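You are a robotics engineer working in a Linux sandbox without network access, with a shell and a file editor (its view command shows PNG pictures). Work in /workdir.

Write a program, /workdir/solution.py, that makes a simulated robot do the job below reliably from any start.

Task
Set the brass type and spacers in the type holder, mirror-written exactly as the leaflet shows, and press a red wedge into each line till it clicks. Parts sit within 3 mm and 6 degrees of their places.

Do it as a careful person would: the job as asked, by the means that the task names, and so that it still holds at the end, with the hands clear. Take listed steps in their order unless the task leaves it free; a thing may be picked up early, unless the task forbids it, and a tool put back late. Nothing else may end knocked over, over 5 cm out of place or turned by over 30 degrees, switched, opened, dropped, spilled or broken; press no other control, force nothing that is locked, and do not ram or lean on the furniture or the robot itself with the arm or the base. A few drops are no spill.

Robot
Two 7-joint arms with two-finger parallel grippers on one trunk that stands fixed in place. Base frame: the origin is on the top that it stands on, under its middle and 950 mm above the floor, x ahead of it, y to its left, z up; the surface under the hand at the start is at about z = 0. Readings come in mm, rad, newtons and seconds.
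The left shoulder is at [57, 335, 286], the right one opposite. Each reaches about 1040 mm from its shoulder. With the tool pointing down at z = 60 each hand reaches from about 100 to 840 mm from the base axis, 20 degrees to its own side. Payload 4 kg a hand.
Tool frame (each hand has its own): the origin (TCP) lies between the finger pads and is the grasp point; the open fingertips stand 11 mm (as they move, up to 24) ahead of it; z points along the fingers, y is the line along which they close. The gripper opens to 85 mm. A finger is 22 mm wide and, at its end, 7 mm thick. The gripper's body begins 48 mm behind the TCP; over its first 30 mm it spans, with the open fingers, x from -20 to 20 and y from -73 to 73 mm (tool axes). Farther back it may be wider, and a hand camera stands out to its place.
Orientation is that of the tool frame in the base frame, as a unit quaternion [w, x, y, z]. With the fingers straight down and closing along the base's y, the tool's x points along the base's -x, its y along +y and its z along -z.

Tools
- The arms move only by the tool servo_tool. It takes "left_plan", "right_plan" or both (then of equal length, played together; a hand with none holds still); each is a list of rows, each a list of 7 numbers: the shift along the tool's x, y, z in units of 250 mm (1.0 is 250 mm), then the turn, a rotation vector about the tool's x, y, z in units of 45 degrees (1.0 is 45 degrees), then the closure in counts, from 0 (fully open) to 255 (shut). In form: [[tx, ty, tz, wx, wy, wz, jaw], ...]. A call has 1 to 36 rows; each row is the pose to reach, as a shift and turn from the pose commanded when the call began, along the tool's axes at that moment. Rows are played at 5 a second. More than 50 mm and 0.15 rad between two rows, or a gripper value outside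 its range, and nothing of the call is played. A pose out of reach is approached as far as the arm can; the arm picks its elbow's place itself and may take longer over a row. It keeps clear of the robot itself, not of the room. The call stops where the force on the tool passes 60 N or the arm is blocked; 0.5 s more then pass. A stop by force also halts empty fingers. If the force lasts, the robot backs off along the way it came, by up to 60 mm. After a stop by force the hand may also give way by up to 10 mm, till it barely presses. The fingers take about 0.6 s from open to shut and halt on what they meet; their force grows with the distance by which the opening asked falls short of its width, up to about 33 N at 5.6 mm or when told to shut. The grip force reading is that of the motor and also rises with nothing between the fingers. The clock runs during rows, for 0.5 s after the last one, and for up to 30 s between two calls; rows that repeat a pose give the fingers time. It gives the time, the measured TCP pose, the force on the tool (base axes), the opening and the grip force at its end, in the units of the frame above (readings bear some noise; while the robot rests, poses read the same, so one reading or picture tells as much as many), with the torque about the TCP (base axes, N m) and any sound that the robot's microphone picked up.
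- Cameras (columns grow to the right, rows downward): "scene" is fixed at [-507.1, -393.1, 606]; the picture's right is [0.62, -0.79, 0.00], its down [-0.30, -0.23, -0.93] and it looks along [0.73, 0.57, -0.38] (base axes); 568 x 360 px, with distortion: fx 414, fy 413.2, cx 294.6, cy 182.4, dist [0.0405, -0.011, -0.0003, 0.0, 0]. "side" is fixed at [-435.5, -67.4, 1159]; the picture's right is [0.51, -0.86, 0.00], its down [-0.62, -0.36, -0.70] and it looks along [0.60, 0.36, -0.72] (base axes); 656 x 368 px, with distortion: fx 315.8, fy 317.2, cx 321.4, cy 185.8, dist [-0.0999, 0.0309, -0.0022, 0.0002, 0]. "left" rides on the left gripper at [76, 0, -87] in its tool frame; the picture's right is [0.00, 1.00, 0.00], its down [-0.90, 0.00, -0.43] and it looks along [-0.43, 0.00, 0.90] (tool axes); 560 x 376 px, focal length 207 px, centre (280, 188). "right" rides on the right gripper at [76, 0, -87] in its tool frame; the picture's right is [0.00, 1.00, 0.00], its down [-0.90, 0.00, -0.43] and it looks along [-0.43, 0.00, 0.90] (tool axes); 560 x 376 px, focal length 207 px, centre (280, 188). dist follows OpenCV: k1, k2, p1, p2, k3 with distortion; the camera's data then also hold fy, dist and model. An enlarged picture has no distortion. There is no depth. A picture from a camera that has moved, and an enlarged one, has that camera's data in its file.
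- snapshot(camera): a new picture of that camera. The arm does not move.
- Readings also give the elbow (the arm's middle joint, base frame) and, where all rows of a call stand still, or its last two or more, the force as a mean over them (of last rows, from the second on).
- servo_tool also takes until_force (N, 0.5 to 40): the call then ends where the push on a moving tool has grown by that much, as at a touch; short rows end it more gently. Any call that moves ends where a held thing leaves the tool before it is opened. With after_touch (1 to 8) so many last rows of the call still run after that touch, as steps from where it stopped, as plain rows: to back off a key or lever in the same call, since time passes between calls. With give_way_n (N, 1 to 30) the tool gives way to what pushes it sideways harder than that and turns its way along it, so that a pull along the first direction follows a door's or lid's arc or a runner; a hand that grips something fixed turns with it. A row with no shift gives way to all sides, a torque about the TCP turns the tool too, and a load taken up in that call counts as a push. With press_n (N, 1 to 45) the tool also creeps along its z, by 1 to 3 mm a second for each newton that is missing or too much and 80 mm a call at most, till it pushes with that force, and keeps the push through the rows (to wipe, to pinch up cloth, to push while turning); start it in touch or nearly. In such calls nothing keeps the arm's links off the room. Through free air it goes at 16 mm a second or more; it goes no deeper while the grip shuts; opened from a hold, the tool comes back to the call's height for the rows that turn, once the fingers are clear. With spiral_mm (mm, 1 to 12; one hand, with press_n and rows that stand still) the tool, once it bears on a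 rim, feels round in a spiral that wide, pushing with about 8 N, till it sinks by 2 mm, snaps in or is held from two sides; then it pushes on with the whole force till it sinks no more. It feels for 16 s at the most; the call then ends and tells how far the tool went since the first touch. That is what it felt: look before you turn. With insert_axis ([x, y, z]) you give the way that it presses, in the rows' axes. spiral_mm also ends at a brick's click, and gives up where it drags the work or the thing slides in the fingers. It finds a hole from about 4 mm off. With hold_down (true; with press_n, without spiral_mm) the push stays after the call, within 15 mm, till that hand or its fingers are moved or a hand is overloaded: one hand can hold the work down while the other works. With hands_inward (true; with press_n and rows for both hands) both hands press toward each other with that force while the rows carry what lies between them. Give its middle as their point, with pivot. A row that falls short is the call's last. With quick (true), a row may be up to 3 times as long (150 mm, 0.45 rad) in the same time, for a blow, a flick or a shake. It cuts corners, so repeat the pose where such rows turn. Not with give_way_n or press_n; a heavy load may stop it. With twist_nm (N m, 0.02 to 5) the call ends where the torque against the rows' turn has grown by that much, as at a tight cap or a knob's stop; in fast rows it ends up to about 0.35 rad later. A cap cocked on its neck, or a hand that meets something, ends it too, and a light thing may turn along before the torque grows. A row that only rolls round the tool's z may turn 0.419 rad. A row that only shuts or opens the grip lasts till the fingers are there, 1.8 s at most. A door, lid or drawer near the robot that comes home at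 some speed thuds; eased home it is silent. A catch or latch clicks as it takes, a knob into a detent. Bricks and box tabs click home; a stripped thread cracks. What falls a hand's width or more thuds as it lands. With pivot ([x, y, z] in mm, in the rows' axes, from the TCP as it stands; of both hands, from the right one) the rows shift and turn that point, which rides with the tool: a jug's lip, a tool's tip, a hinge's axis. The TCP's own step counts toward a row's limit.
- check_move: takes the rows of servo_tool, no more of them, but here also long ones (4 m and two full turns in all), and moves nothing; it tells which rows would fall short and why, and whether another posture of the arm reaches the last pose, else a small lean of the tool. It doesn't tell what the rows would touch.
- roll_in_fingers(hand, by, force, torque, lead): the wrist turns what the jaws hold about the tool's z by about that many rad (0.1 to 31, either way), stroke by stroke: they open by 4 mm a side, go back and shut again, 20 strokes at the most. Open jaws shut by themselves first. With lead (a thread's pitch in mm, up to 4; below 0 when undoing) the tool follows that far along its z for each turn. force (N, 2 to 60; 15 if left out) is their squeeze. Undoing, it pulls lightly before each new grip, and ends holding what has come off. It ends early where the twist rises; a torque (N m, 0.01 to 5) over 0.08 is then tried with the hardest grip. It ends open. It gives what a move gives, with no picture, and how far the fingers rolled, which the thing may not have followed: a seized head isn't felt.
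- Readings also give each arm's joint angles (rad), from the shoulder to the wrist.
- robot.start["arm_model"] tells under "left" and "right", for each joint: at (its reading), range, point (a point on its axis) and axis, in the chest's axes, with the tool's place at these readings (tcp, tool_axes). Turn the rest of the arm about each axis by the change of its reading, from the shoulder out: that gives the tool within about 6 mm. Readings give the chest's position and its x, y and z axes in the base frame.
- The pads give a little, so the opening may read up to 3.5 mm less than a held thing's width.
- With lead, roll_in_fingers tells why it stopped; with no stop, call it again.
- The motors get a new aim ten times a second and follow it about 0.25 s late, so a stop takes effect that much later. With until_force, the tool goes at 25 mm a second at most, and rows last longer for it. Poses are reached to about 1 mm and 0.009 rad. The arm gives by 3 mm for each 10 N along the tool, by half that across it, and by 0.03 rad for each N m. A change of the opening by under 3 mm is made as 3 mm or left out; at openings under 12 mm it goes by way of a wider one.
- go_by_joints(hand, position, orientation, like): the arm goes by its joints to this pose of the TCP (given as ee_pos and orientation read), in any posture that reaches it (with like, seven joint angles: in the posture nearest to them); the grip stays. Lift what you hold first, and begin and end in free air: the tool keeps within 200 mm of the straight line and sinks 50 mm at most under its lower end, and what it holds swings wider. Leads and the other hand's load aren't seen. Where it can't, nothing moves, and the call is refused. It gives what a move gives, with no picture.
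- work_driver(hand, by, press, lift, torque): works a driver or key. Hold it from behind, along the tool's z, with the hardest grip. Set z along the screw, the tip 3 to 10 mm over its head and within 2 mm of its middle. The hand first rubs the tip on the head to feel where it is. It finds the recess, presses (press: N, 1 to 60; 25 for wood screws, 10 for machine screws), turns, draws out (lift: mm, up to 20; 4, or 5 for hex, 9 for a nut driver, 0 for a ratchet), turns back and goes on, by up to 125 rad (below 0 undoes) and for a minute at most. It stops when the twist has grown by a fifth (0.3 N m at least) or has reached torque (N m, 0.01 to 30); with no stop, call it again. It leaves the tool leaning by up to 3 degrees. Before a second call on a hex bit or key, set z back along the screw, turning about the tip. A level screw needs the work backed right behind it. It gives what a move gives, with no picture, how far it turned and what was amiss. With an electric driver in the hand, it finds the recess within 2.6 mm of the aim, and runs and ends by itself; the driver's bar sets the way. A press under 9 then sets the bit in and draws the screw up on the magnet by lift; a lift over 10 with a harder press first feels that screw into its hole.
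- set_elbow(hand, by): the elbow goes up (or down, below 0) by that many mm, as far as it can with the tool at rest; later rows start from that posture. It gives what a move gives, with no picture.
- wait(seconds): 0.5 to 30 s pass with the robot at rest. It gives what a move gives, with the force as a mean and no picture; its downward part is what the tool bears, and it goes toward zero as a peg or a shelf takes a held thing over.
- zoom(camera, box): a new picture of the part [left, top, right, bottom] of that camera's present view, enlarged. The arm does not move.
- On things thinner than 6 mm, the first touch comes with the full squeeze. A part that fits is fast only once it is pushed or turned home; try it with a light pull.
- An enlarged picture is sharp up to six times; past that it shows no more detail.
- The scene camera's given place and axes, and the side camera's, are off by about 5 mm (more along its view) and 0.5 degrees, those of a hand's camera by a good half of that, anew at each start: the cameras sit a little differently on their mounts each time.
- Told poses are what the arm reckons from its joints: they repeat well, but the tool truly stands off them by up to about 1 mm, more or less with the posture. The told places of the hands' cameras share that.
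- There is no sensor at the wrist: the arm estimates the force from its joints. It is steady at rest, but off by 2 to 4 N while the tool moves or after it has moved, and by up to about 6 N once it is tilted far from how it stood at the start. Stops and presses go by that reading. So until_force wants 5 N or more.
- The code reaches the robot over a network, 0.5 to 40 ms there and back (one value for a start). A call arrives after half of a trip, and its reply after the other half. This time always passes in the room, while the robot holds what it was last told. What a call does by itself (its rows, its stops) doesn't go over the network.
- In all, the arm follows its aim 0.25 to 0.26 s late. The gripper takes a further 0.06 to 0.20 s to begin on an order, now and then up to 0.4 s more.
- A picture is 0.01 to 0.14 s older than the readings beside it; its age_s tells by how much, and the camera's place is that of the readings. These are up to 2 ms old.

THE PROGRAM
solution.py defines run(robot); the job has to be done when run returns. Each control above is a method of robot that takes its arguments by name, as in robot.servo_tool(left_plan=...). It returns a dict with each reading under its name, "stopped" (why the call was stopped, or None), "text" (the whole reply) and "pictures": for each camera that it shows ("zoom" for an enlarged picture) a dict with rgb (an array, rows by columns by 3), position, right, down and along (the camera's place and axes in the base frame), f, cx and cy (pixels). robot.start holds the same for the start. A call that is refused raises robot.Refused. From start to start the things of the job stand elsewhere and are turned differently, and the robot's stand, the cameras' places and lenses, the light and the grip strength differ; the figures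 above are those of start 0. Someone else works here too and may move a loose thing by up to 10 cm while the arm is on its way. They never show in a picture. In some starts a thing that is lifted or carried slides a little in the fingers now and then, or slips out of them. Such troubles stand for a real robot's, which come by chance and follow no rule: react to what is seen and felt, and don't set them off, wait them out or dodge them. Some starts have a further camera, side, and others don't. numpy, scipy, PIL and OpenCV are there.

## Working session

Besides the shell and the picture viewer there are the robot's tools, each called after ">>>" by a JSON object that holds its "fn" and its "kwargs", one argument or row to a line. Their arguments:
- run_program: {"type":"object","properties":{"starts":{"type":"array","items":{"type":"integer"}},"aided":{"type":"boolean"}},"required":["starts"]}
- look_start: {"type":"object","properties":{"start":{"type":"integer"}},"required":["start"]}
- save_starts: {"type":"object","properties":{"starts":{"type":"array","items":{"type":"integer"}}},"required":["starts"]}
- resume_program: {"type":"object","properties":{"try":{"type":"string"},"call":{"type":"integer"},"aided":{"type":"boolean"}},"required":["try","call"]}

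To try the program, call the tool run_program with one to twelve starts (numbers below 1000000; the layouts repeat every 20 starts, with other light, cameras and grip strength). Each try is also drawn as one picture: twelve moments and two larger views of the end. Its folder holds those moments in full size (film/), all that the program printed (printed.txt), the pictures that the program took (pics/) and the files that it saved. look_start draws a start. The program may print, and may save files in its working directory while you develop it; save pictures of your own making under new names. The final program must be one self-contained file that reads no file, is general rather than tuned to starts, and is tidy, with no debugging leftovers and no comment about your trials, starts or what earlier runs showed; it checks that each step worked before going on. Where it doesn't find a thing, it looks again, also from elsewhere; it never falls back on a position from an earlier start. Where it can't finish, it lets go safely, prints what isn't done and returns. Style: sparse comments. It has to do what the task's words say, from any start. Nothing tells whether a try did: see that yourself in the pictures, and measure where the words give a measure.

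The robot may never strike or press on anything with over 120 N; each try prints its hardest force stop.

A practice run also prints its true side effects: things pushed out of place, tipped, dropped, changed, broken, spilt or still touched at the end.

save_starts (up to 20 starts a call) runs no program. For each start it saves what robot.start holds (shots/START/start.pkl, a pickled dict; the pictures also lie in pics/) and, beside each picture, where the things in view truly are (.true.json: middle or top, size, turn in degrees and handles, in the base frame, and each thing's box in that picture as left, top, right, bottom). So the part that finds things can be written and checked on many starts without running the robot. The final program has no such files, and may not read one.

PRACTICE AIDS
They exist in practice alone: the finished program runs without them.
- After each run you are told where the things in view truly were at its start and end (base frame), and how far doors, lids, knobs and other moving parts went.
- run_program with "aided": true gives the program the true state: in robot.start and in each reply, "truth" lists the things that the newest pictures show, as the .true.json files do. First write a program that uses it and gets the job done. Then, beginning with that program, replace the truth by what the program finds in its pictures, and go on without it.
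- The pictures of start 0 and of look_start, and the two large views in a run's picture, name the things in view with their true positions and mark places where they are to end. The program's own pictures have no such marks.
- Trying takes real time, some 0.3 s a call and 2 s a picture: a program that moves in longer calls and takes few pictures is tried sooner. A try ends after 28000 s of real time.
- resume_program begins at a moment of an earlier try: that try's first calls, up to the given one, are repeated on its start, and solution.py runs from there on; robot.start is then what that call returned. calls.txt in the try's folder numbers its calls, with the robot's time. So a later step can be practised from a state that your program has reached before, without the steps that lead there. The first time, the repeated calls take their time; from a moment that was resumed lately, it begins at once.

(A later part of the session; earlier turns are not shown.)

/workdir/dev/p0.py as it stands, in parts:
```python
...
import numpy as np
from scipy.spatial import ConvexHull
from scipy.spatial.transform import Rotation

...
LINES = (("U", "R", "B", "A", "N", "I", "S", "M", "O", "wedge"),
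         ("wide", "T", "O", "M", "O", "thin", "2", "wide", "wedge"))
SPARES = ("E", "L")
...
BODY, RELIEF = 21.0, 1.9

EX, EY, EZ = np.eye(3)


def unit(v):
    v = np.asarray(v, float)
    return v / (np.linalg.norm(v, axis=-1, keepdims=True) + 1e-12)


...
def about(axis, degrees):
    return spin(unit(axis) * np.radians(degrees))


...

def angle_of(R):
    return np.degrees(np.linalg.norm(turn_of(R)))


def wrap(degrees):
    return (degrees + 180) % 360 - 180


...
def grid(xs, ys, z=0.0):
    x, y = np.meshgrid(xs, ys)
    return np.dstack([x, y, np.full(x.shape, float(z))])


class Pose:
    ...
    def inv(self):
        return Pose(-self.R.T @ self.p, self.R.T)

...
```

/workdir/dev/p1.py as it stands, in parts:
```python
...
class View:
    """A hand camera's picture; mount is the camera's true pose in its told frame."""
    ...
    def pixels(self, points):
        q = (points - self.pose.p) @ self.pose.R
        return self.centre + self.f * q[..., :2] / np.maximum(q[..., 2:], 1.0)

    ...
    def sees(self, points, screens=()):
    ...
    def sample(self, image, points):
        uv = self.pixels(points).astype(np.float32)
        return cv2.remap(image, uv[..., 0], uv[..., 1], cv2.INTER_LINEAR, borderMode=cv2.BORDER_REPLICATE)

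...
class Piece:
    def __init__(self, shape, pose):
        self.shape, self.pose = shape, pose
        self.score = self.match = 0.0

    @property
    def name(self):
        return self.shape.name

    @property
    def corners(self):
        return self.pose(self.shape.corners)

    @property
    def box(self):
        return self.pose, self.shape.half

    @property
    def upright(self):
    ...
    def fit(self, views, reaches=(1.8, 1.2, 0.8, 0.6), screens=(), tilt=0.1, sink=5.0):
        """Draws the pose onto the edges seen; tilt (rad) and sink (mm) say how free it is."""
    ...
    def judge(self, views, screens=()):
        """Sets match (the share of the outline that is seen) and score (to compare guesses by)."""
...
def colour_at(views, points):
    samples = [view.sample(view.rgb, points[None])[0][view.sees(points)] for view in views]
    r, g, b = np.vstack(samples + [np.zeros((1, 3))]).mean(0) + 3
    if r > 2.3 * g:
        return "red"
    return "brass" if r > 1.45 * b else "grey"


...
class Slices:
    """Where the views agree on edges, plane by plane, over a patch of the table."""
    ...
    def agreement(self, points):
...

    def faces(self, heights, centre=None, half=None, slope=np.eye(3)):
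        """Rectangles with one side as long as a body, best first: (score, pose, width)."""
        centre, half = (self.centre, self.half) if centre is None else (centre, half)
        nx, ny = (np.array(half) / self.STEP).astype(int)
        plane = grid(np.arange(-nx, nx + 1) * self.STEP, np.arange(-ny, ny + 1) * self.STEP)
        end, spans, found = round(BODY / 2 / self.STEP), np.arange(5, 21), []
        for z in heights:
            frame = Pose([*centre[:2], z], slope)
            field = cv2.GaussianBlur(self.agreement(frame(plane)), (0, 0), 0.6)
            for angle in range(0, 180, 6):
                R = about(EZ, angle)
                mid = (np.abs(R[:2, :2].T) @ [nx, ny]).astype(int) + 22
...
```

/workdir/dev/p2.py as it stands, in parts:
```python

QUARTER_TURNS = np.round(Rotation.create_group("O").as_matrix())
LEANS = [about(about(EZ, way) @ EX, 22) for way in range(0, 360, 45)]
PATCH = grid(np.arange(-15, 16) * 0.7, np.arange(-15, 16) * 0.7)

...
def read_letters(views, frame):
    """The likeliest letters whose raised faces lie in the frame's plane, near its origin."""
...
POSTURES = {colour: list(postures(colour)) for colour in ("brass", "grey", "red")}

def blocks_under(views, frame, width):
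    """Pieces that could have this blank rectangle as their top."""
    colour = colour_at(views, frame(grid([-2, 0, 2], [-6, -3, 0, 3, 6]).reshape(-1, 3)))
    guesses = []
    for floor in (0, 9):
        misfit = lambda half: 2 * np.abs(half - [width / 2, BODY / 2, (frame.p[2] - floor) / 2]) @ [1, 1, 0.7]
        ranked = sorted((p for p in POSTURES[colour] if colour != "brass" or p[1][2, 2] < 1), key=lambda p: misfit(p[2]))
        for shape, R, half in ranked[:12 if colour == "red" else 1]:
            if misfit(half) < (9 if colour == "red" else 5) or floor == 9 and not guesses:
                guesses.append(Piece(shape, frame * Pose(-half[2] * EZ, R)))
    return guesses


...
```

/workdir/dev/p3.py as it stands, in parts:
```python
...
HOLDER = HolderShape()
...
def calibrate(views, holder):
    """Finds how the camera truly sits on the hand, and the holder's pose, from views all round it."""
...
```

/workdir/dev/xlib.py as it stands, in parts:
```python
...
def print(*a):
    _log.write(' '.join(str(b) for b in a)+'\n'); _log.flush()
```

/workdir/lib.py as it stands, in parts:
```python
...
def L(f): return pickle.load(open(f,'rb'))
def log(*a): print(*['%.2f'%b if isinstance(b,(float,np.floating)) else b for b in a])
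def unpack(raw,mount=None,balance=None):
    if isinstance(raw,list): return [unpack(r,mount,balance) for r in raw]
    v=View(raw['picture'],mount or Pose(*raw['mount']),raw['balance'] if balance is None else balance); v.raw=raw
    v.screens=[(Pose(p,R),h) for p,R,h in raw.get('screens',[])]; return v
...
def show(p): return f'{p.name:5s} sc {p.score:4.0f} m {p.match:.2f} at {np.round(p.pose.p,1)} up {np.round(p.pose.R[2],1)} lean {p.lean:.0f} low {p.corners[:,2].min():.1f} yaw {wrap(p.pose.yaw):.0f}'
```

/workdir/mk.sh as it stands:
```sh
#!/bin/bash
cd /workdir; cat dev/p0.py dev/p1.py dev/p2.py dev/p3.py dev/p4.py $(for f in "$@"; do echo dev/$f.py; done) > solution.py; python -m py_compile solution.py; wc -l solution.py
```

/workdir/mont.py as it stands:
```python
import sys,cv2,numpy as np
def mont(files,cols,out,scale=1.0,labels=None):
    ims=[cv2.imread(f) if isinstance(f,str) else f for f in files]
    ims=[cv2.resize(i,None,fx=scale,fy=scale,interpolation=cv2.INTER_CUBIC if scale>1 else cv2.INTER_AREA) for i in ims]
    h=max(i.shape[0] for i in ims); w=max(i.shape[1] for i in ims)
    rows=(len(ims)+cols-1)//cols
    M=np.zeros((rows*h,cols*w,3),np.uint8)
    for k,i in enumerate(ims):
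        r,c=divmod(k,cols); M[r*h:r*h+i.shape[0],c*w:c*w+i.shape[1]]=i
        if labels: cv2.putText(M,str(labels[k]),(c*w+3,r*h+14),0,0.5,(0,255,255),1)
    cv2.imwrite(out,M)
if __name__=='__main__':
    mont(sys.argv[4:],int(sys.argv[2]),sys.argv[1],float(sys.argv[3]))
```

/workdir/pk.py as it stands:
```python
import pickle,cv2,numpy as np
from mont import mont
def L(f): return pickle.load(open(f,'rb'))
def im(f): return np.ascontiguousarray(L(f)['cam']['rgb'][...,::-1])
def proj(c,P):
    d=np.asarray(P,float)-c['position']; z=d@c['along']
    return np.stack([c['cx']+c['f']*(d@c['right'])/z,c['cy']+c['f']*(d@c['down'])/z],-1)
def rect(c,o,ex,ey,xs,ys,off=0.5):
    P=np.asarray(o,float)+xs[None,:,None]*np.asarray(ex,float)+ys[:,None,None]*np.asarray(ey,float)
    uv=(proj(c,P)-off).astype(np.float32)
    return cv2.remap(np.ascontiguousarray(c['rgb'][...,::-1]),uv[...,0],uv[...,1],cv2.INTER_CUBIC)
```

View /workdir/v/a.png

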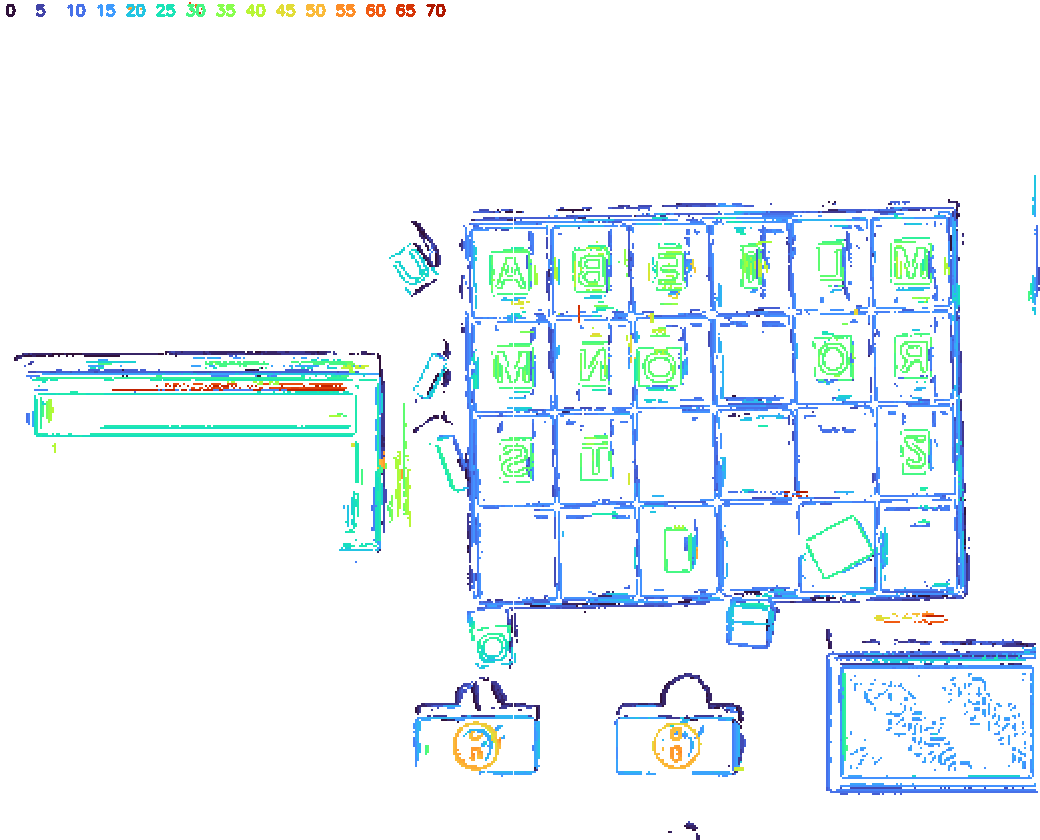

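```bash
cd /workdir && python - <<'E'
import re
s=open('dev/p0.py').read()
s=s.replace("from scipy.spatial import ConvexHull\n","from scipy.spatial import ConvexHull, cKDTree\n")
open('dev/p0.py','w').write(s)
s=open('dev/p1.py').read()
s=s.replace('''    def faces(self, heights, centre=None, half=None, slope=np.eye(3)):
        """Rectangles with one side as long as a body, best first: (score, pose, width)."""
        centre, half = (self.centre, self.half) if centre is None else (centre, half)
''','''    def cloud(self, top=72):
        """Points on the edges of whatever stands here, and twice each edge's direction."""
        xs, ys = (np.arange(c - h, c + h) for c, h in zip(self.centre, self.half))
        found = []
        for z in np.arange(0, top, 2.0):
            plane = grid(xs, ys, z)
            field = self.agreement(plane)
            strength = np.hypot(field[..., 0], field[..., 1])
            merit = strength + 3 * cv2.GaussianBlur(np.maximum(strength - 0.4, 0), (0, 0), 2.5)
            found.append([a[strength > 0.55] for a in (plane, field, merit)])
        points, ways, merit = map(np.concatenate, zip(*found))
        wins, votes = np.zeros((2, len(points)))
        for view in self.views:
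            seen = view.sees(points)
            col, row = np.int32(view.pixels(points[seen]) + 0.5).T
            best = np.zeros(view.size[::-1], np.float32)
            np.maximum.at(best, (row, col), merit[seen])
            wins[seen] += merit[seen] > 0.85 * cv2.dilate(best, np.ones((3, 3)))[row, col]
            votes += seen
        sure = (votes >= 3) & (wins > 0.7 * votes)
        return points[sure], unit(ways[sure])

    def faces(self, heights, centre, half, slope=np.eye(3)):
        """Rectangles with one side as long as a body, best first: (score, pose, width)."""
''')
open('dev/p1.py','w').write(s)
s=open('dev/p2.py').read()
i=s.index('def blocks_under'); 
s=s[:i]+'''def off_support(low):
    return min(abs(low - z) for z in SUPPORTS)


def merit(piece):
    return piece.score - 8 * max(0.0, off_support(piece.corners[:, 2].min()) - 0.8)


def blocks_under(views, frame, width, colours):
    """Pieces that could have this blank rectangle as their top."""
    def misfit(half):
        low = frame.p[2] - half[2] * frame.R[2, 2] - np.abs(frame.R[2]) @ half
        return abs(2 * half[0] - width) + abs(2 * half[1] - BODY) + 0.7 * off_support(low)

    guesses = []
    for colour in colours:
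        ranked = sorted((p for p in POSTURES[colour] if not p[0].glyph or p[1][2, 2] < 1), key=lambda p: misfit(p[2]))
        count, limit = {"red": (12, 9), "brass": (1, 6), "grey": (2, 6)}[colour]
        guesses += [Piece(shape, frame * Pose(-half[2] * EZ, R)) for shape, R, half in ranked[:count] if misfit(half) < limit]
    return guesses


def identify(piece, views, screens=()):
    """The best of the pieces and postures that fill about the same box."""
    R = squared(piece.pose.R)
    own = np.abs(R.T @ piece.pose.R) @ piece.shape.half
    top = Pose(piece.pose.p + R[:, 2] * own[2], R)
    rivals = [Piece(shape, top * Pose(-half[2] * EZ, Q)).judge(views, screens)
              for shape, Q, half in POSTURES[piece.shape.colour]
              if (np.abs(half - own) < [0.8, 0.8, 1.1]).all() and not (piece.standing and shape.glyph and Q[2, 2] < 1)]
    rivals.sort(key=merit, reverse=True)
    return max([piece] + [r.fit(views, (1.0, 0.6, 0.5), screens) for r in rivals[:6]], key=merit)


def overlap(a, b):
    """How deep two boxes reach into each other; below zero, about the gap between them."""
    (A, ha), (B, hb) = a, b
    axes = np.vstack([A.R.T, B.R.T, np.cross(A.R.T[:, None], B.R.T[None]).reshape(9, 3)])
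    axes = unit(axes[np.linalg.norm(axes, axis=1) > 0.05])
    return (np.abs(axes @ A.R) @ ha + np.abs(axes @ B.R) @ hb - np.abs(axes @ (A.p - B.p))).min()


def best_guess(views, faces, screens):
    views = [view for view in views if view.sees(faces[0][1].p)]
    guesses = []
    for _, frame, width in faces:
        colour = colour_at(views, frame(grid([-2, 0, 2], [-6, -3, 0, 3, 6]).reshape(-1, 3)))
        guesses += read_letters(views, frame * Pose(0.5 * RELIEF * EZ))
        guesses += blocks_under(views, frame, width, [colour] + ["grey"] * (colour == "brass" and len(faces) > 1))
    guesses = [g.fit(views, (2.0, 1.2, 0.8), screens, tilt=0.2) for g in guesses]
    piece = max(guesses, key=merit, default=None)
    if piece and piece.match > 0.36:
        piece = identify(piece, views, screens)
        piece.views = views
        return piece


def apart(pieces):
    kept = []
    for piece in sorted(pieces, key=merit, reverse=True):
        if all(overlap(piece.box, other.box) < 2 for other in kept):
            kept.append(piece)
    return kept


def outside(points, boxes, margin):
    keep = np.ones(len(points), bool)
    for pose, half in boxes:
        keep &= (np.abs(pose.inv()(points)) > half + margin).any(1)
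    return keep


def corners_in(points, ways):
    """For each edge point, how much edge crosses its direction nearby."""
    pairs = cKDTree(points * [1, 1, 1.3]).query_pairs(9, output_type="ndarray")
    across = np.sum(ways[pairs[:, 0]] * ways[pairs[:, 1]], 1) < -0.5
    return np.bincount(pairs[across].ravel(), minlength=len(points))


def find_pieces(views, centre, half, screens=()):
    """All pieces that the views show on a patch of the table, and edge points of other things."""
    slices, found = Slices(views, centre, half), []
    for face in slices.faces(np.arange(7.5, 37, 1.5), centre, half):
        if all(p.match < 0.6 or np.linalg.norm(p.pose.p[:2] - face[1].p[:2]) > 11 for p in found):
            found += filter(None, [best_guess(views, [face], screens)])
    found = apart(found)
    points, ways = slices.cloud()
    solid = [(p.pose, p.shape.half + [0, 0, 20 * p.upright]) for p in found if p.match > 0.56]
    left = outside(points, [*solid, *screens], 3.5) & (points[:, 2] > 15) & (points[:, 2] < 38)
    spots, weights = points[left], corners_in(points[left], ways[left])
    while len(spots) and weights.max() > 7:
        near = np.linalg.norm(spots[:, :2] - spots[weights.argmax(), :2], axis=1) < 24
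        spot = np.average(spots[near], 0, weights[near] + 1)
        faces = [face for slope in LEANS for face in slices.faces(spot[2] + np.arange(-8, 7, 2), spot, (27, 27), slope)[:2]]
        faces.sort(key=lambda face: -face[0])
        piece = best_guess(views, faces[:5], screens) if faces else None
        log('spot', spot, weights.max(), len(faces), piece and show(piece))
        found += filter(None, [piece])
        spots, weights = spots[~near], weights[~near]
    return apart(found), (points, ways)
'''
s=s.replace('''QUARTER_TURNS = np.round(Rotation.create_group("O").as_matrix())
LEANS = [about(about(EZ, way) @ EX, 22) for way in range(0, 360, 45)]
''','''SUPPORTS = 0.0, 9.0
LEANS = [about(about(EZ, way) @ EX, lean) for lean, step in ((16, 60), (32, 30)) for way in range(0, 360, step)]
''')
open('dev/p2.py','w').write(s)
s=open('dev/p0.py').read()
s=s.replace('''def angle_of(R):''','''def squared(R):
    """The same box's axes, renamed so that z points up most."""
    return max(R @ QUARTER_TURNS, key=lambda Q: Q[2, 2])


def angle_of(R):''').replace("EX, EY, EZ = np.eye(3)\n","EX, EY, EZ = np.eye(3)\nQUARTER_TURNS = np.round(Rotation.create_group(\"O\").as_matrix())\n")
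open('dev/p0.py','w').write(s)
s=open('dev/p1.py').read()
s=s.replace('''    @property
    def lean(self):''','''    @property
    def standing(self):
        return self.pose.R[2, 2] > 0.72

    @property
    def lean(self):''').replace("        self.score = self.match = 0.0\n","        self.score, self.match, self.views = 0.0, 0.0, []\n")
open('dev/p1.py','w').write(s)
E
cat > t_find.py <<'E'
import lib
from lib import *
from pk import L as L0
from collections import Counter
NEED=Counter([n for l in LINES for n in l]+list(SPARES))
def load(d):
    if os.path.exists(d+'/survey.pkl'):
        s=L(d+'/survey.pkl'); M=None
        if d.endswith('007_start2'):
            V=unpack(L(d+'/cal.pkl'),Pose()); H=Piece(HOLDER,Pose(*s['holder'])); M=calibrate(V,H)
        else: H=Piece(HOLDER,Pose(*s['holder']))
        return unpack(s['views'],M),H,L(d+'/truth.pkl')
    mp,mR,hp,hR=L('mounts.pkl')[d]; M=Pose(mp,mR)
    c0=L0(f'{d}/cal0.pkl'); v=View(c0['cam'],M); g=v.sample(v.rgb,Pose(hp,hR)(grid(np.arange(-70,70,2),np.arange(-8,8),25))).mean((0,1)); bal=125/g
    pics=[L0(f) for f in sorted(glob.glob(f'{d}/t?_?.pkl'))]
    views=[View(p['cam'],M,bal) for p in pics]
    for v,p in zip(views,pics): v.raw=dict(picture=p['cam'])
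    return views,Piece(HOLDER,Pose(hp,hR)),list({(t['name'],tuple(t['centre'])):t for p in pics for t in p['truth']}.values())
def tname(t): return t['name'].split()[-1].upper() if 'letter' in t['name'] else t['name'].split()[0]
def one(d):
    views,H,truth=load(d); tr=[t for t in truth if 'holder' not in t['name']]; o=[]
    lib.log=lambda *a: o.append('     '+' '.join(map(str,a))) if V else None
    t=time.time(); P,cl=find_pieces(views,H.pose.p[:2]+[0,-240],(160,170),[H.box]); o.insert(0,f'{d} {time.time()-t:.0f}s')
    pickle.dump(([(p.name,p.pose.p,p.pose.R,p.score,p.match) for p in P],cl),open('v/found_'+d.split('/')[-1]+'.pkl','wb'))
    for p in P:
        m=[t for t in tr if np.linalg.norm(np.array(t['centre'][:2])-p.pose.p[:2])<6]; s=show(p)
        if m:
            t=m[0]; tr.remove(t); n=tname(t)
            ok=n==p.name and abs(np.degrees(np.arccos(p.pose.R[2,2] if p.shape.glyph else abs(p.pose.R[2,2])))-t['tilt'])<6 and (t['tilt']>45 or abs(wrap((p.pose.yaw-t['yaw'])*(2 if n in('O','I','N','wide','thin') else 1)))<8)
            if ok and p.match>0.5 and t['tilt']<3: continue
            s+=f" | {'ok' if ok else 'BAD'} {n} tilt {t['tilt']}"
        elif p.match>0.58 and p.lean<4 and (p.upright or not p.shape.glyph): o[0]+=' '+p.name; continue
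        o.append('   '+s)
    o+=[f"   MISSED {t['name']} {t['centre']} tilt {t['tilt']}" for t in tr]
    o[0]+='  short '+str(dict(NEED-Counter(p.name for p in P)))
    return '\n'.join(o)
V=len(sys.argv)>1
if __name__=='__main__':
    from multiprocessing import Pool
    for r in Pool(2).imap(one,sys.argv[1:] or sorted(glob.glob('runs/00[57]*'))): print(r)
E
python t_find.py runs/007_start14 runs/005_start15
```

```text
runs/007_start14 69s E L 2  short {}
     spot [332.23 157.71  24.56] 59 15 wide  sc   16 m 0.42 at [321.9 173.5  15.2] up [ 0.1  1.  -0.2] lean 15 low 1.1 yaw -123
     spot [223.02 -39.33  19.34] 51 36 wedge sc   71 m 0.73 at [220.2 -37.4  10.8] up [-0.8 -0.  -0.6] lean 34 low -1.1 yaw 175
     spot [166.66  84.84  17.13] 41 36 None
     spot [207.41  90.31  24.52] 41 36 O     sc  156 m 0.70 at [212.5  91.6  14.2] up [-0.  -0.5  0.9] lean 28 low -0.2 yaw 98
     spot [265.44 157.67  23.5 ] 41 3 thin  sc   11 m 0.59 at [275.9 169.1  18. ] up [ 0.6  0.  -0.8] lean 36 low 7.3 yaw -92
     spot [255.01   0.01  29.62] 39 36 wedge sc   19 m 0.45 at [255.4  -3.2  19.4] up [0.2 0.  1. ] lean 12 low 8.2 yaw -89
     spot [ 177.37 -153.15   16.07] 37 29 None
     spot [311.14 159.95  24.9 ] 28 14 wide  sc   26 m 0.51 at [326.9 171.9  12.1] up [-0.   1.   0.2] lean 12 low -0.6 yaw 83
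     spot [168.33 125.33  17.05] 27 12 None
     spot [291.47 111.91  23.93] 26 7 wide  sc   40 m 0.50 at [295.7 118.7  13.6] up [ 0.   0.5 -0.9] lean 28 low -0.2 yaw -159
     spot [146.83  72.5   16.3 ] 25 35 None
     spot [ 163.05 -122.93   16.19] 23 11 None
     spot [343.28 117.76  20.43] 18 13 thin  sc   12 m 0.39 at [343.8 123.8  10.5] up [ 0.2  0.  -1. ] lean 12 low -0.5 yaw -118
     spot [309.9  120.61  24.97] 18 4 None
     spot [164.72 -26.64  16.69] 17 29 None
     spot [ 146.46 -144.3    18.74] 16 6 None
     spot [185.42 -96.76  19.53] 15 0 None
     spot [145.74 -21.62  16.31] 15 26 None
     spot [ 156.45 -168.49   17.3 ] 14 1 None
     spot [150.46  26.72  16.06] 13 23 None
     spot [149.54 -91.    19.7 ] 10 1 None
     spot [165.97  -0.81  17.43] 8 11 None
     spot [374.26  23.19  25.12] 8 9 B     sc   80 m 0.52 at [395.2  44.2  19.9] up [-0.2 -0.   1. ] lean 11 low 7.7 yaw -89
     spot [ 380.72 -136.05   22.5 ] 8 20 None
   O     sc  156 m 0.70 at [212.5  91.6  14.2] up [-0.  -0.5  0.9] lean 28 low -0.2 yaw 98 | ok O tilt 28
   wedge sc   71 m 0.73 at [220.2 -37.4  10.8] up [-0.8 -0.  -0.6] lean 34 low -1.1 yaw 175
   wide  sc   40 m 0.50 at [295.7 118.7  13.6] up [ 0.   0.5 -0.9] lean 28 low -0.2 yaw -159
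   wedge sc   28 m 0.53 at [255.4  -1.1  20. ] up [0. 0. 1.] lean 1 low 9.2 yaw -90
   wide  sc   26 m 0.51 at [326.9 171.9  12.1] up [-0.   1.   0.2] lean 12 low -0.6 yaw 83
   thin  sc   11 m 0.59 at [275.9 169.1  18. ] up [ 0.6  0.  -0.8] lean 36 low 7.3 yaw -92
   U     sc   14 m 0.40 at [152.6  80.7   6. ] up [ 0. -1.  0.] lean 1 low -4.7 yaw -88
   L     sc   -2 m 0.38 at [ 415.9 -116.9    0.9] up [-0. -0.  1.] lean 0 low -9.9 yaw 1
runs/005_start15 44s 2 wedge wide wedge  short {}
     spot [220.75 -43.69  18.02] 128 34 None
     spot [386.96 109.46  24.42] 98 16 wide  sc   14 m 0.41 at [375.2 122.   13.3] up [-0.1  0.  -1. ] lean 9 low 1.2 yaw -91
     spot [313.5  109.17  23.77] 53 19 wide  sc   12 m 0.41 at [327.4 121.7  12.5] up [-0.2  0.  -1. ] lean 11 low -0.3 yaw -91
     spot [263.1   13.75  25.03] 53 36 S     sc  113 m 0.58 at [264.1  13.   14.1] up [-0.  -0.5  0.9] lean 28 low -0.5 yaw 73
     spot [ 443.84 -125.47   31.36] 52 36 L     sc   87 m 0.42 at [ 445.4 -125.9   21.1] up [0.2 0.  1. ] lean 10 low 9.3 yaw -90
     spot [358.32 112.69  24.35] 40 2 None
     spot [337.51 114.01  24.65] 31 11 wide  sc   14 m 0.43 at [327.6 127.3  13.4] up [ 0.1  0.1 -1. ] lean 8 low 1.2 yaw -90
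     spot [ 344.78 -155.58   28.72] 24 34 None
     spot [350.91  42.47  26.81] 23 19 None
     spot [ 351.96 -176.44   27.72] 23 29 wide  sc   13 m 0.38 at [ 350.2 -164.3   20.2] up [-0.1 -0.2 -1. ] lean 10 low 7.9 yaw -91
     spot [222.96 -73.45  18.54] 14 25 None
     spot [324.74 -19.26  26.18] 9 30 M     sc  127 m 0.56 at [309.6  -2.3  19.7] up [-0.1  0.   1. ] lean 7 low 7.7 yaw -87
   E     sc  118 m 0.57 at [445.8 -44.3  20.4] up [0. 0. 1.] lean 1 low 9.5 yaw -91
   S     sc  113 m 0.58 at [264.1  13.   14.1] up [-0.  -0.5  0.9] lean 28 low -0.5 yaw 73 | ok S tilt 28
   L     sc  108 m 0.51 at [ 445.5 -124.2   20.6] up [ 0. -0.  1.] lean 1 low 9.7 yaw -89
   T     sc   53 m 0.61 at [250.4 -55.6  11.5] up [-0. -1. -0.] lean 2 low 0.7 yaw -118 | ok T tilt 90
   wide  sc   27 m 0.46 at [ 351.2 -163.8   19.8] up [-0. -0. -1.] lean 2 low 9.4 yaw -90 | ok wide tilt 0
   thin  sc   24 m 0.49 at [356.1  45.3  18.6] up [ 0.  0. -1.] lean 2 low 8.3 yaw -62 | ok thin tilt 0
   wide  sc   12 m 0.41 at [327.4 121.7  12.5] up [-0.2  0.  -1. ] lean 11 low -0.3 yaw -91
   wide  sc   14 m 0.41 at [375.2 122.   13.3] up [-0.1  0.  -1. ] lean 9 low 1.2 yaw -91
   I     sc    2 m 0.37 at [217.7  70.1   5.4] up [0. 1. 0.] lean 2 low -5.5 yaw -137
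   I     sc    2 m 0.36 at [217.2  32.5   5.3] up [-0. -1.  0.] lean 3 low -5.7 yaw 33
```

```bash
cd /workdir && python - <<'E'
s=open('dev/p2.py').read()
s=s.replace('''    piece = max(guesses, key=merit, default=None)
    if piece and piece.match > 0.36:''','''    piece = max((g for g in guesses if all(overlap(g.box, box) < 2 for box in screens)), key=merit, default=None)
    if piece and piece.match > 0.38 and merit(piece) > 8:''')
s=s.replace("(points[:, 2] > 15) & (points[:, 2] < 38)","(points[:, 2] > 17) & (points[:, 2] < 38)").replace("if p.match > 0.56]","if p.match > 0.56 or p.score > 80]")
s=s.replace("if all(p.match < 0.6 or","if all(p.match < 0.6 and p.score < 80 or")
open('dev/p2.py','w').write(s)
E
time python t_find.py | cut -c1-150
```

```text
runs/005_start1 40s E L 2 wedge  short {}
   S     sc   60 m 0.76 at [208.7 -63.2  12.2] up [ 0. -1.  0.] lean 1 low 1.6 yaw 50 | ok S tilt 90
   wide  sc   42 m 0.53 at [334.   61.8  15.2] up [-0.   0.5 -0.9] lean 28 low 1.2 yaw -177
   I     sc   23 m 0.47 at [167.8  67.9  13.6] up [-0. -0. -1.] lean 3 low 0.8 yaw -179
   thin  sc   22 m 0.53 at [227.   79.3  11.9] up [ 0.  1. -0.] lean 3 low 0.9 yaw -171 | BAD thin tilt 0
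   wedge sc   18 m 0.49 at [266.2 -55.4  21.2] up [-0.  -0.1  1. ] lean 4 low 9.9 yaw -89
runs/005_start13 35s 2 L wide wedge  short {}
   E     sc  113 m 0.57 at [395.6 -56.2  20.6] up [0. 0. 1.] lean 0 low 9.7 yaw -90
   wedge sc   63 m 0.72 at [217.8 -63.5  11.2] up [-0.9  0.5 -0. ] lean 28 low 0.1 yaw -90
   A     sc   40 m 0.57 at [357.1  76.   11.6] up [ 0. -1.  0.] lean 1 low 0.9 yaw -56 | ok A tilt 90
runs/005_start15 34s 2 wedge wide wedge  short {}
   E     sc  118 m 0.57 at [445.8 -44.3  20.4] up [0. 0. 1.] lean 1 low 9.5 yaw -91
   S     sc  113 m 0.58 at [264.1  12.9  14.1] up [-0.  -0.5  0.9] lean 28 low -0.5 yaw 73 | ok S tilt 28
   L     sc  109 m 0.52 at [ 445.2 -124.1   20.8] up [ 0. -0.  1.] lean 1 low 9.9 yaw -89
   T     sc   53 m 0.61 at [250.4 -55.6  11.5] up [-0. -1. -0.] lean 2 low 0.7 yaw -118 | ok T tilt 90
   wide  sc   27 m 0.46 at [ 351.2 -163.8   19.8] up [-0. -0. -1.] lean 2 low 9.4 yaw -90 | ok wide tilt 0
   thin  sc   24 m 0.49 at [356.1  45.3  18.6] up [ 0.  0. -1.] lean 2 low 8.3 yaw -62 | ok thin tilt 0
runs/005_start17 39s E 2 wedge  short {}
   O     sc  132 m 0.61 at [262.  -90.8  15.6] up [0.2 0.2 1. ] lean 17 low 1.3 yaw -29 | ok O tilt 20
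   L     sc  115 m 0.56 at [ 445.2 -124.9   21.4] up [0. 0. 1.] lean 1 low 10.4 yaw -89
   wedge sc   50 m 0.62 at [301.4  -5.9  15.5] up [-1.   0.1 -0. ] lean 5 low 7.7 yaw 73
   wide  sc   40 m 0.54 at [297.9  73.5   9.5] up [ 0.  0. -1.] lean 1 low -0.8 yaw -16
   thin  sc   25 m 0.48 at [340.1  71.2   9.8] up [ 0. -0. -1.] lean 1 low -0.4 yaw -123 | ok thin tilt 0
runs/005_start18 41s 2 E wedge wedge  short {}
   L     sc  115 m 0.57 at [ 444.  -174.    21.4] up [ 0. -0.  1.] lean 1 low 10.5 yaw -90
   wide  sc   43 m 0.55 at [ 440.7 -136.2   20. ] up [-0. -0. -1.] lean 2 low 9.6 yaw -19
   A     sc   43 m 0.58 at [251.4  -0.7  11.7] up [-0. -0. -1.] lean 1 low -1.1 yaw 89 | BAD A tilt 90
runs/005_start19 27s E L 2 wedge wedge wide  short {}
runs/005_start2 42s  short {}
   N     sc   97 m 0.50 at [400.6  96.3  20.1] up [-0.  0.  1.] lean 0 low 9.3 yaw -90 | ok N tilt 0
   2     sc   91 m 0.50 at [450.2 181.   10.7] up [-0.  0.  1.] lean 2 low -0.4 yaw -132
   B     sc   89 m 0.50 at [447.7  95.8  19.8] up [0. 0. 1.] lean 1 low 8.8 yaw -89 | ok B tilt 0
   S     sc   88 m 0.47 at [404.1  60.   19.2] up [-0. -0.  1.] lean 1 low 8.2 yaw 65 | ok S tilt 0
   U     sc   88 m 0.47 at [353.1  55.7  19.5] up [ 0. -0.  1.] lean 3 low 8.2 yaw -90 | ok U tilt 0
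   L     sc   84 m 0.48 at [446.7 -24.1  20.4] up [0. 0. 1.] lean 1 low 9.6 yaw -88
   I     sc   82 m 0.45 at [311.4 -15.7  19.2] up [-0.  0.  1.] lean 1 low 8.3 yaw -3 | ok I tilt 0
   E     sc   71 m 0.45 at [447.6  55.6  19.5] up [0. 0. 1.] lean 2 low 8.5 yaw -89
   wedge sc   41 m 0.54 at [259.1  66.5   7.1] up [-1.  0. -0.] lean 3 low -0.5 yaw -26
   wide  sc   40 m 0.58 at [307.  136.3  20.1] up [-0. -0. -1.] lean 1 low 9.9 yaw -90
   M     sc   37 m 0.49 at [262.2 161.5  10.4] up [-1.  0.  0.] lean 2 low 0.3 yaw 43 | ok M tilt 90
   wedge sc   29 m 0.49 at [402.4  11.8  15.5] up [-1.  0. -0.] lean 3 low 7.7 yaw 26
   wide  sc   22 m 0.44 at [352.3 -63.7  19.3] up [-0. -0. -1.] lean 1 low 9.0 yaw -90 | ok wide tilt 0
   thin  sc   11 m 0.39 at [352.7 -23.9  18.6] up [-0.  0. -1.] lean 0 low 8.5 yaw -88 | ok thin tilt 0
runs/005_start3 30s E L 2 wedge wide  short {}
   O     sc   58 m 0.67 at [361.1 129.6  10.9] up [ 0. -1.  0.] lean 1 low 0.2 yaw -12 | ok O tilt 90
   wedge sc   53 m 0.67 at [308.2 -63.3  15.9] up [ 1.   0.  -0.1] lean 6 low 7.9 yaw 80
runs/005_start4 33s 2 E L wide wedge  short {'O': 1}
   S     sc   66 m 0.71 at [ 197.2 -123.6   11.4] up [-0.  1.  0.] lean 1 low 0.7 yaw -104 | ok S tilt 90
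   M     sc   54 m 0.68 at [207.4 -55.   10.2] up [-1. -0.  0.] lean 1 low 0.3 yaw 156 | BAD O tilt 90
   wedge sc   29 m 0.53 at [ 254.9 -104.8   20.3] up [ 0. -0.  1.] lean 1 low 9.5 yaw -88
   L     sc   15 m 0.43 at [ 314.1 -136.3    6.9] up [-1. -0.  0.] lean 3 low -0.1 yaw -1
runs/005_start6 47s wedge  short {'thin': 1}
   O     sc  104 m 0.49 at [348.4   3.9  20.4] up [-0.  0.  1.] lean 0 low 9.6 yaw 89 | ok O tilt 0
   M     sc  102 m 0.49 at [347.7  83.9  19.9] up [-0. -0.  1.] lean 1 low 8.9 yaw -90 | ok M tilt 0
   O     sc   99 m 0.48 at [348.5 -36.1  20.7] up [ 0. -0.  1.] lean 0 low 9.8 yaw 91 | ok O tilt 0
   A     sc   91 m 0.48 at [394.6  84.3  19.7] up [-0. -0.  1.] lean 1 low 8.6 yaw -91 | ok A tilt 0
   T     sc   88 m 0.45 at [301.2  43.9  20.2] up [-0. -0.  1.] lean 1 low 9.3 yaw -90 | ok T tilt 0
   2     sc   88 m 0.51 at [301.5 -36.2  20.8] up [-0.  0.  1.] lean 0 low 10.0 yaw -90
   I     sc   84 m 0.49 at [395.5 -35.7  20.6] up [ 0. -0.  1.] lean 1 low 9.7 yaw 90 | ok I tilt 0
   L     sc   85 m 0.45 at [395.9 -75.8  21.3] up [0. 0. 1.] lean 1 low 10.3 yaw -90
   N     sc   79 m 0.48 at [381.9  38.3  20.8] up [-0. -0.  1.] lean 1 low 9.8 yaw -179 | ok N tilt 0
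   E     sc   73 m 0.47 at [395.2   4.1  20.5] up [-0.  0.  1.] lean 0 low 9.7 yaw -91
   wide  sc   37 m 0.55 at [253.6  83.7  18.3] up [-0. -0. -1.] lean 1 low 8.1 yaw -90
   wedge sc   34 m 0.52 at [265.2 -44.5  15.9] up [-1.   0.1 -0. ] lean 4 low 8.3 yaw -174
   MISSED thin spacer [401.0, 134.0, 10.0] tilt 0
runs/005_start8 35s E 2 L wedge wide  short {'U': 1}
   B     sc   60 m 0.70 at [ 209.  -122.4    9.3] up [-1. -0. -0.] lean 1 low 0.7 yaw -4 | BAD U tilt 90
   I     sc   49 m 0.70 at [199.7 -44.7   6.1] up [ 1. -0.  0.] lean 1 low 1.4 yaw 5 | ok I tilt 90
   wedge sc   28 m 0.55 at [ 253.7 -145.1   19.9] up [-0. -0.  1.] lean 2 low 8.9 yaw -91
runs/005_start9 29s E L wide  short {'N': 1, '2': 1}
   L     sc   58 m 0.66 at [252.5  47.9  11.4] up [ 0. -1. -0.] lean 1 low 0.7 yaw -31
   wedge sc   64 m 0.70 at [450.7   9.9  15.4] up [-1.   0.  -0.1] lean 4 low 7.4 yaw 140
   R     sc   44 m 0.57 at [376.5 182.1   9.4] up [ 1. -0.  0.] lean 1 low 0.6 yaw 171 | BAD N tilt 90
   wide  sc   36 m 0.54 at [421.6 170.2  11.6] up [ 0.  1. -0.] lean 2 low 0.6 yaw 175 | BAD wide tilt 0
   wedge sc   30 m 0.56 at [304.3  54.3  19.9] up [ 0. -0.  1.] lean 2 low 8.8 yaw -90
runs/007_start14 51s E L 2  short {}
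   O     sc  156 m 0.70 at [212.5  91.6  14.3] up [-0.  -0.5  0.9] lean 28 low -0.2 yaw 98 | ok O tilt 28
   wedge sc   71 m 0.73 at [220.2 -37.4  10.8] up [-0.8 -0.  -0.6] lean 34 low -1.1 yaw 175
   wide  sc   40 m 0.50 at [295.7 118.7  13.7] up [ 0.   0.5 -0.9] lean 28 low -0.2 yaw -159
   wedge sc   28 m 0.53 at [255.4  -1.1  20. ] up [0. 0. 1.] lean 1 low 9.2 yaw -90
runs/007_start2 34s L 2 E wedge wide wedge  short {'M': 1}
   O     sc   63 m 0.66 at [259.7 159.7  10.2] up [-1.  0. -0.] lean 0 low 0.9 yaw 135 | BAD M tilt 90
real	4m19.273s
user	8m31.981s
sys	0m1.915s
```

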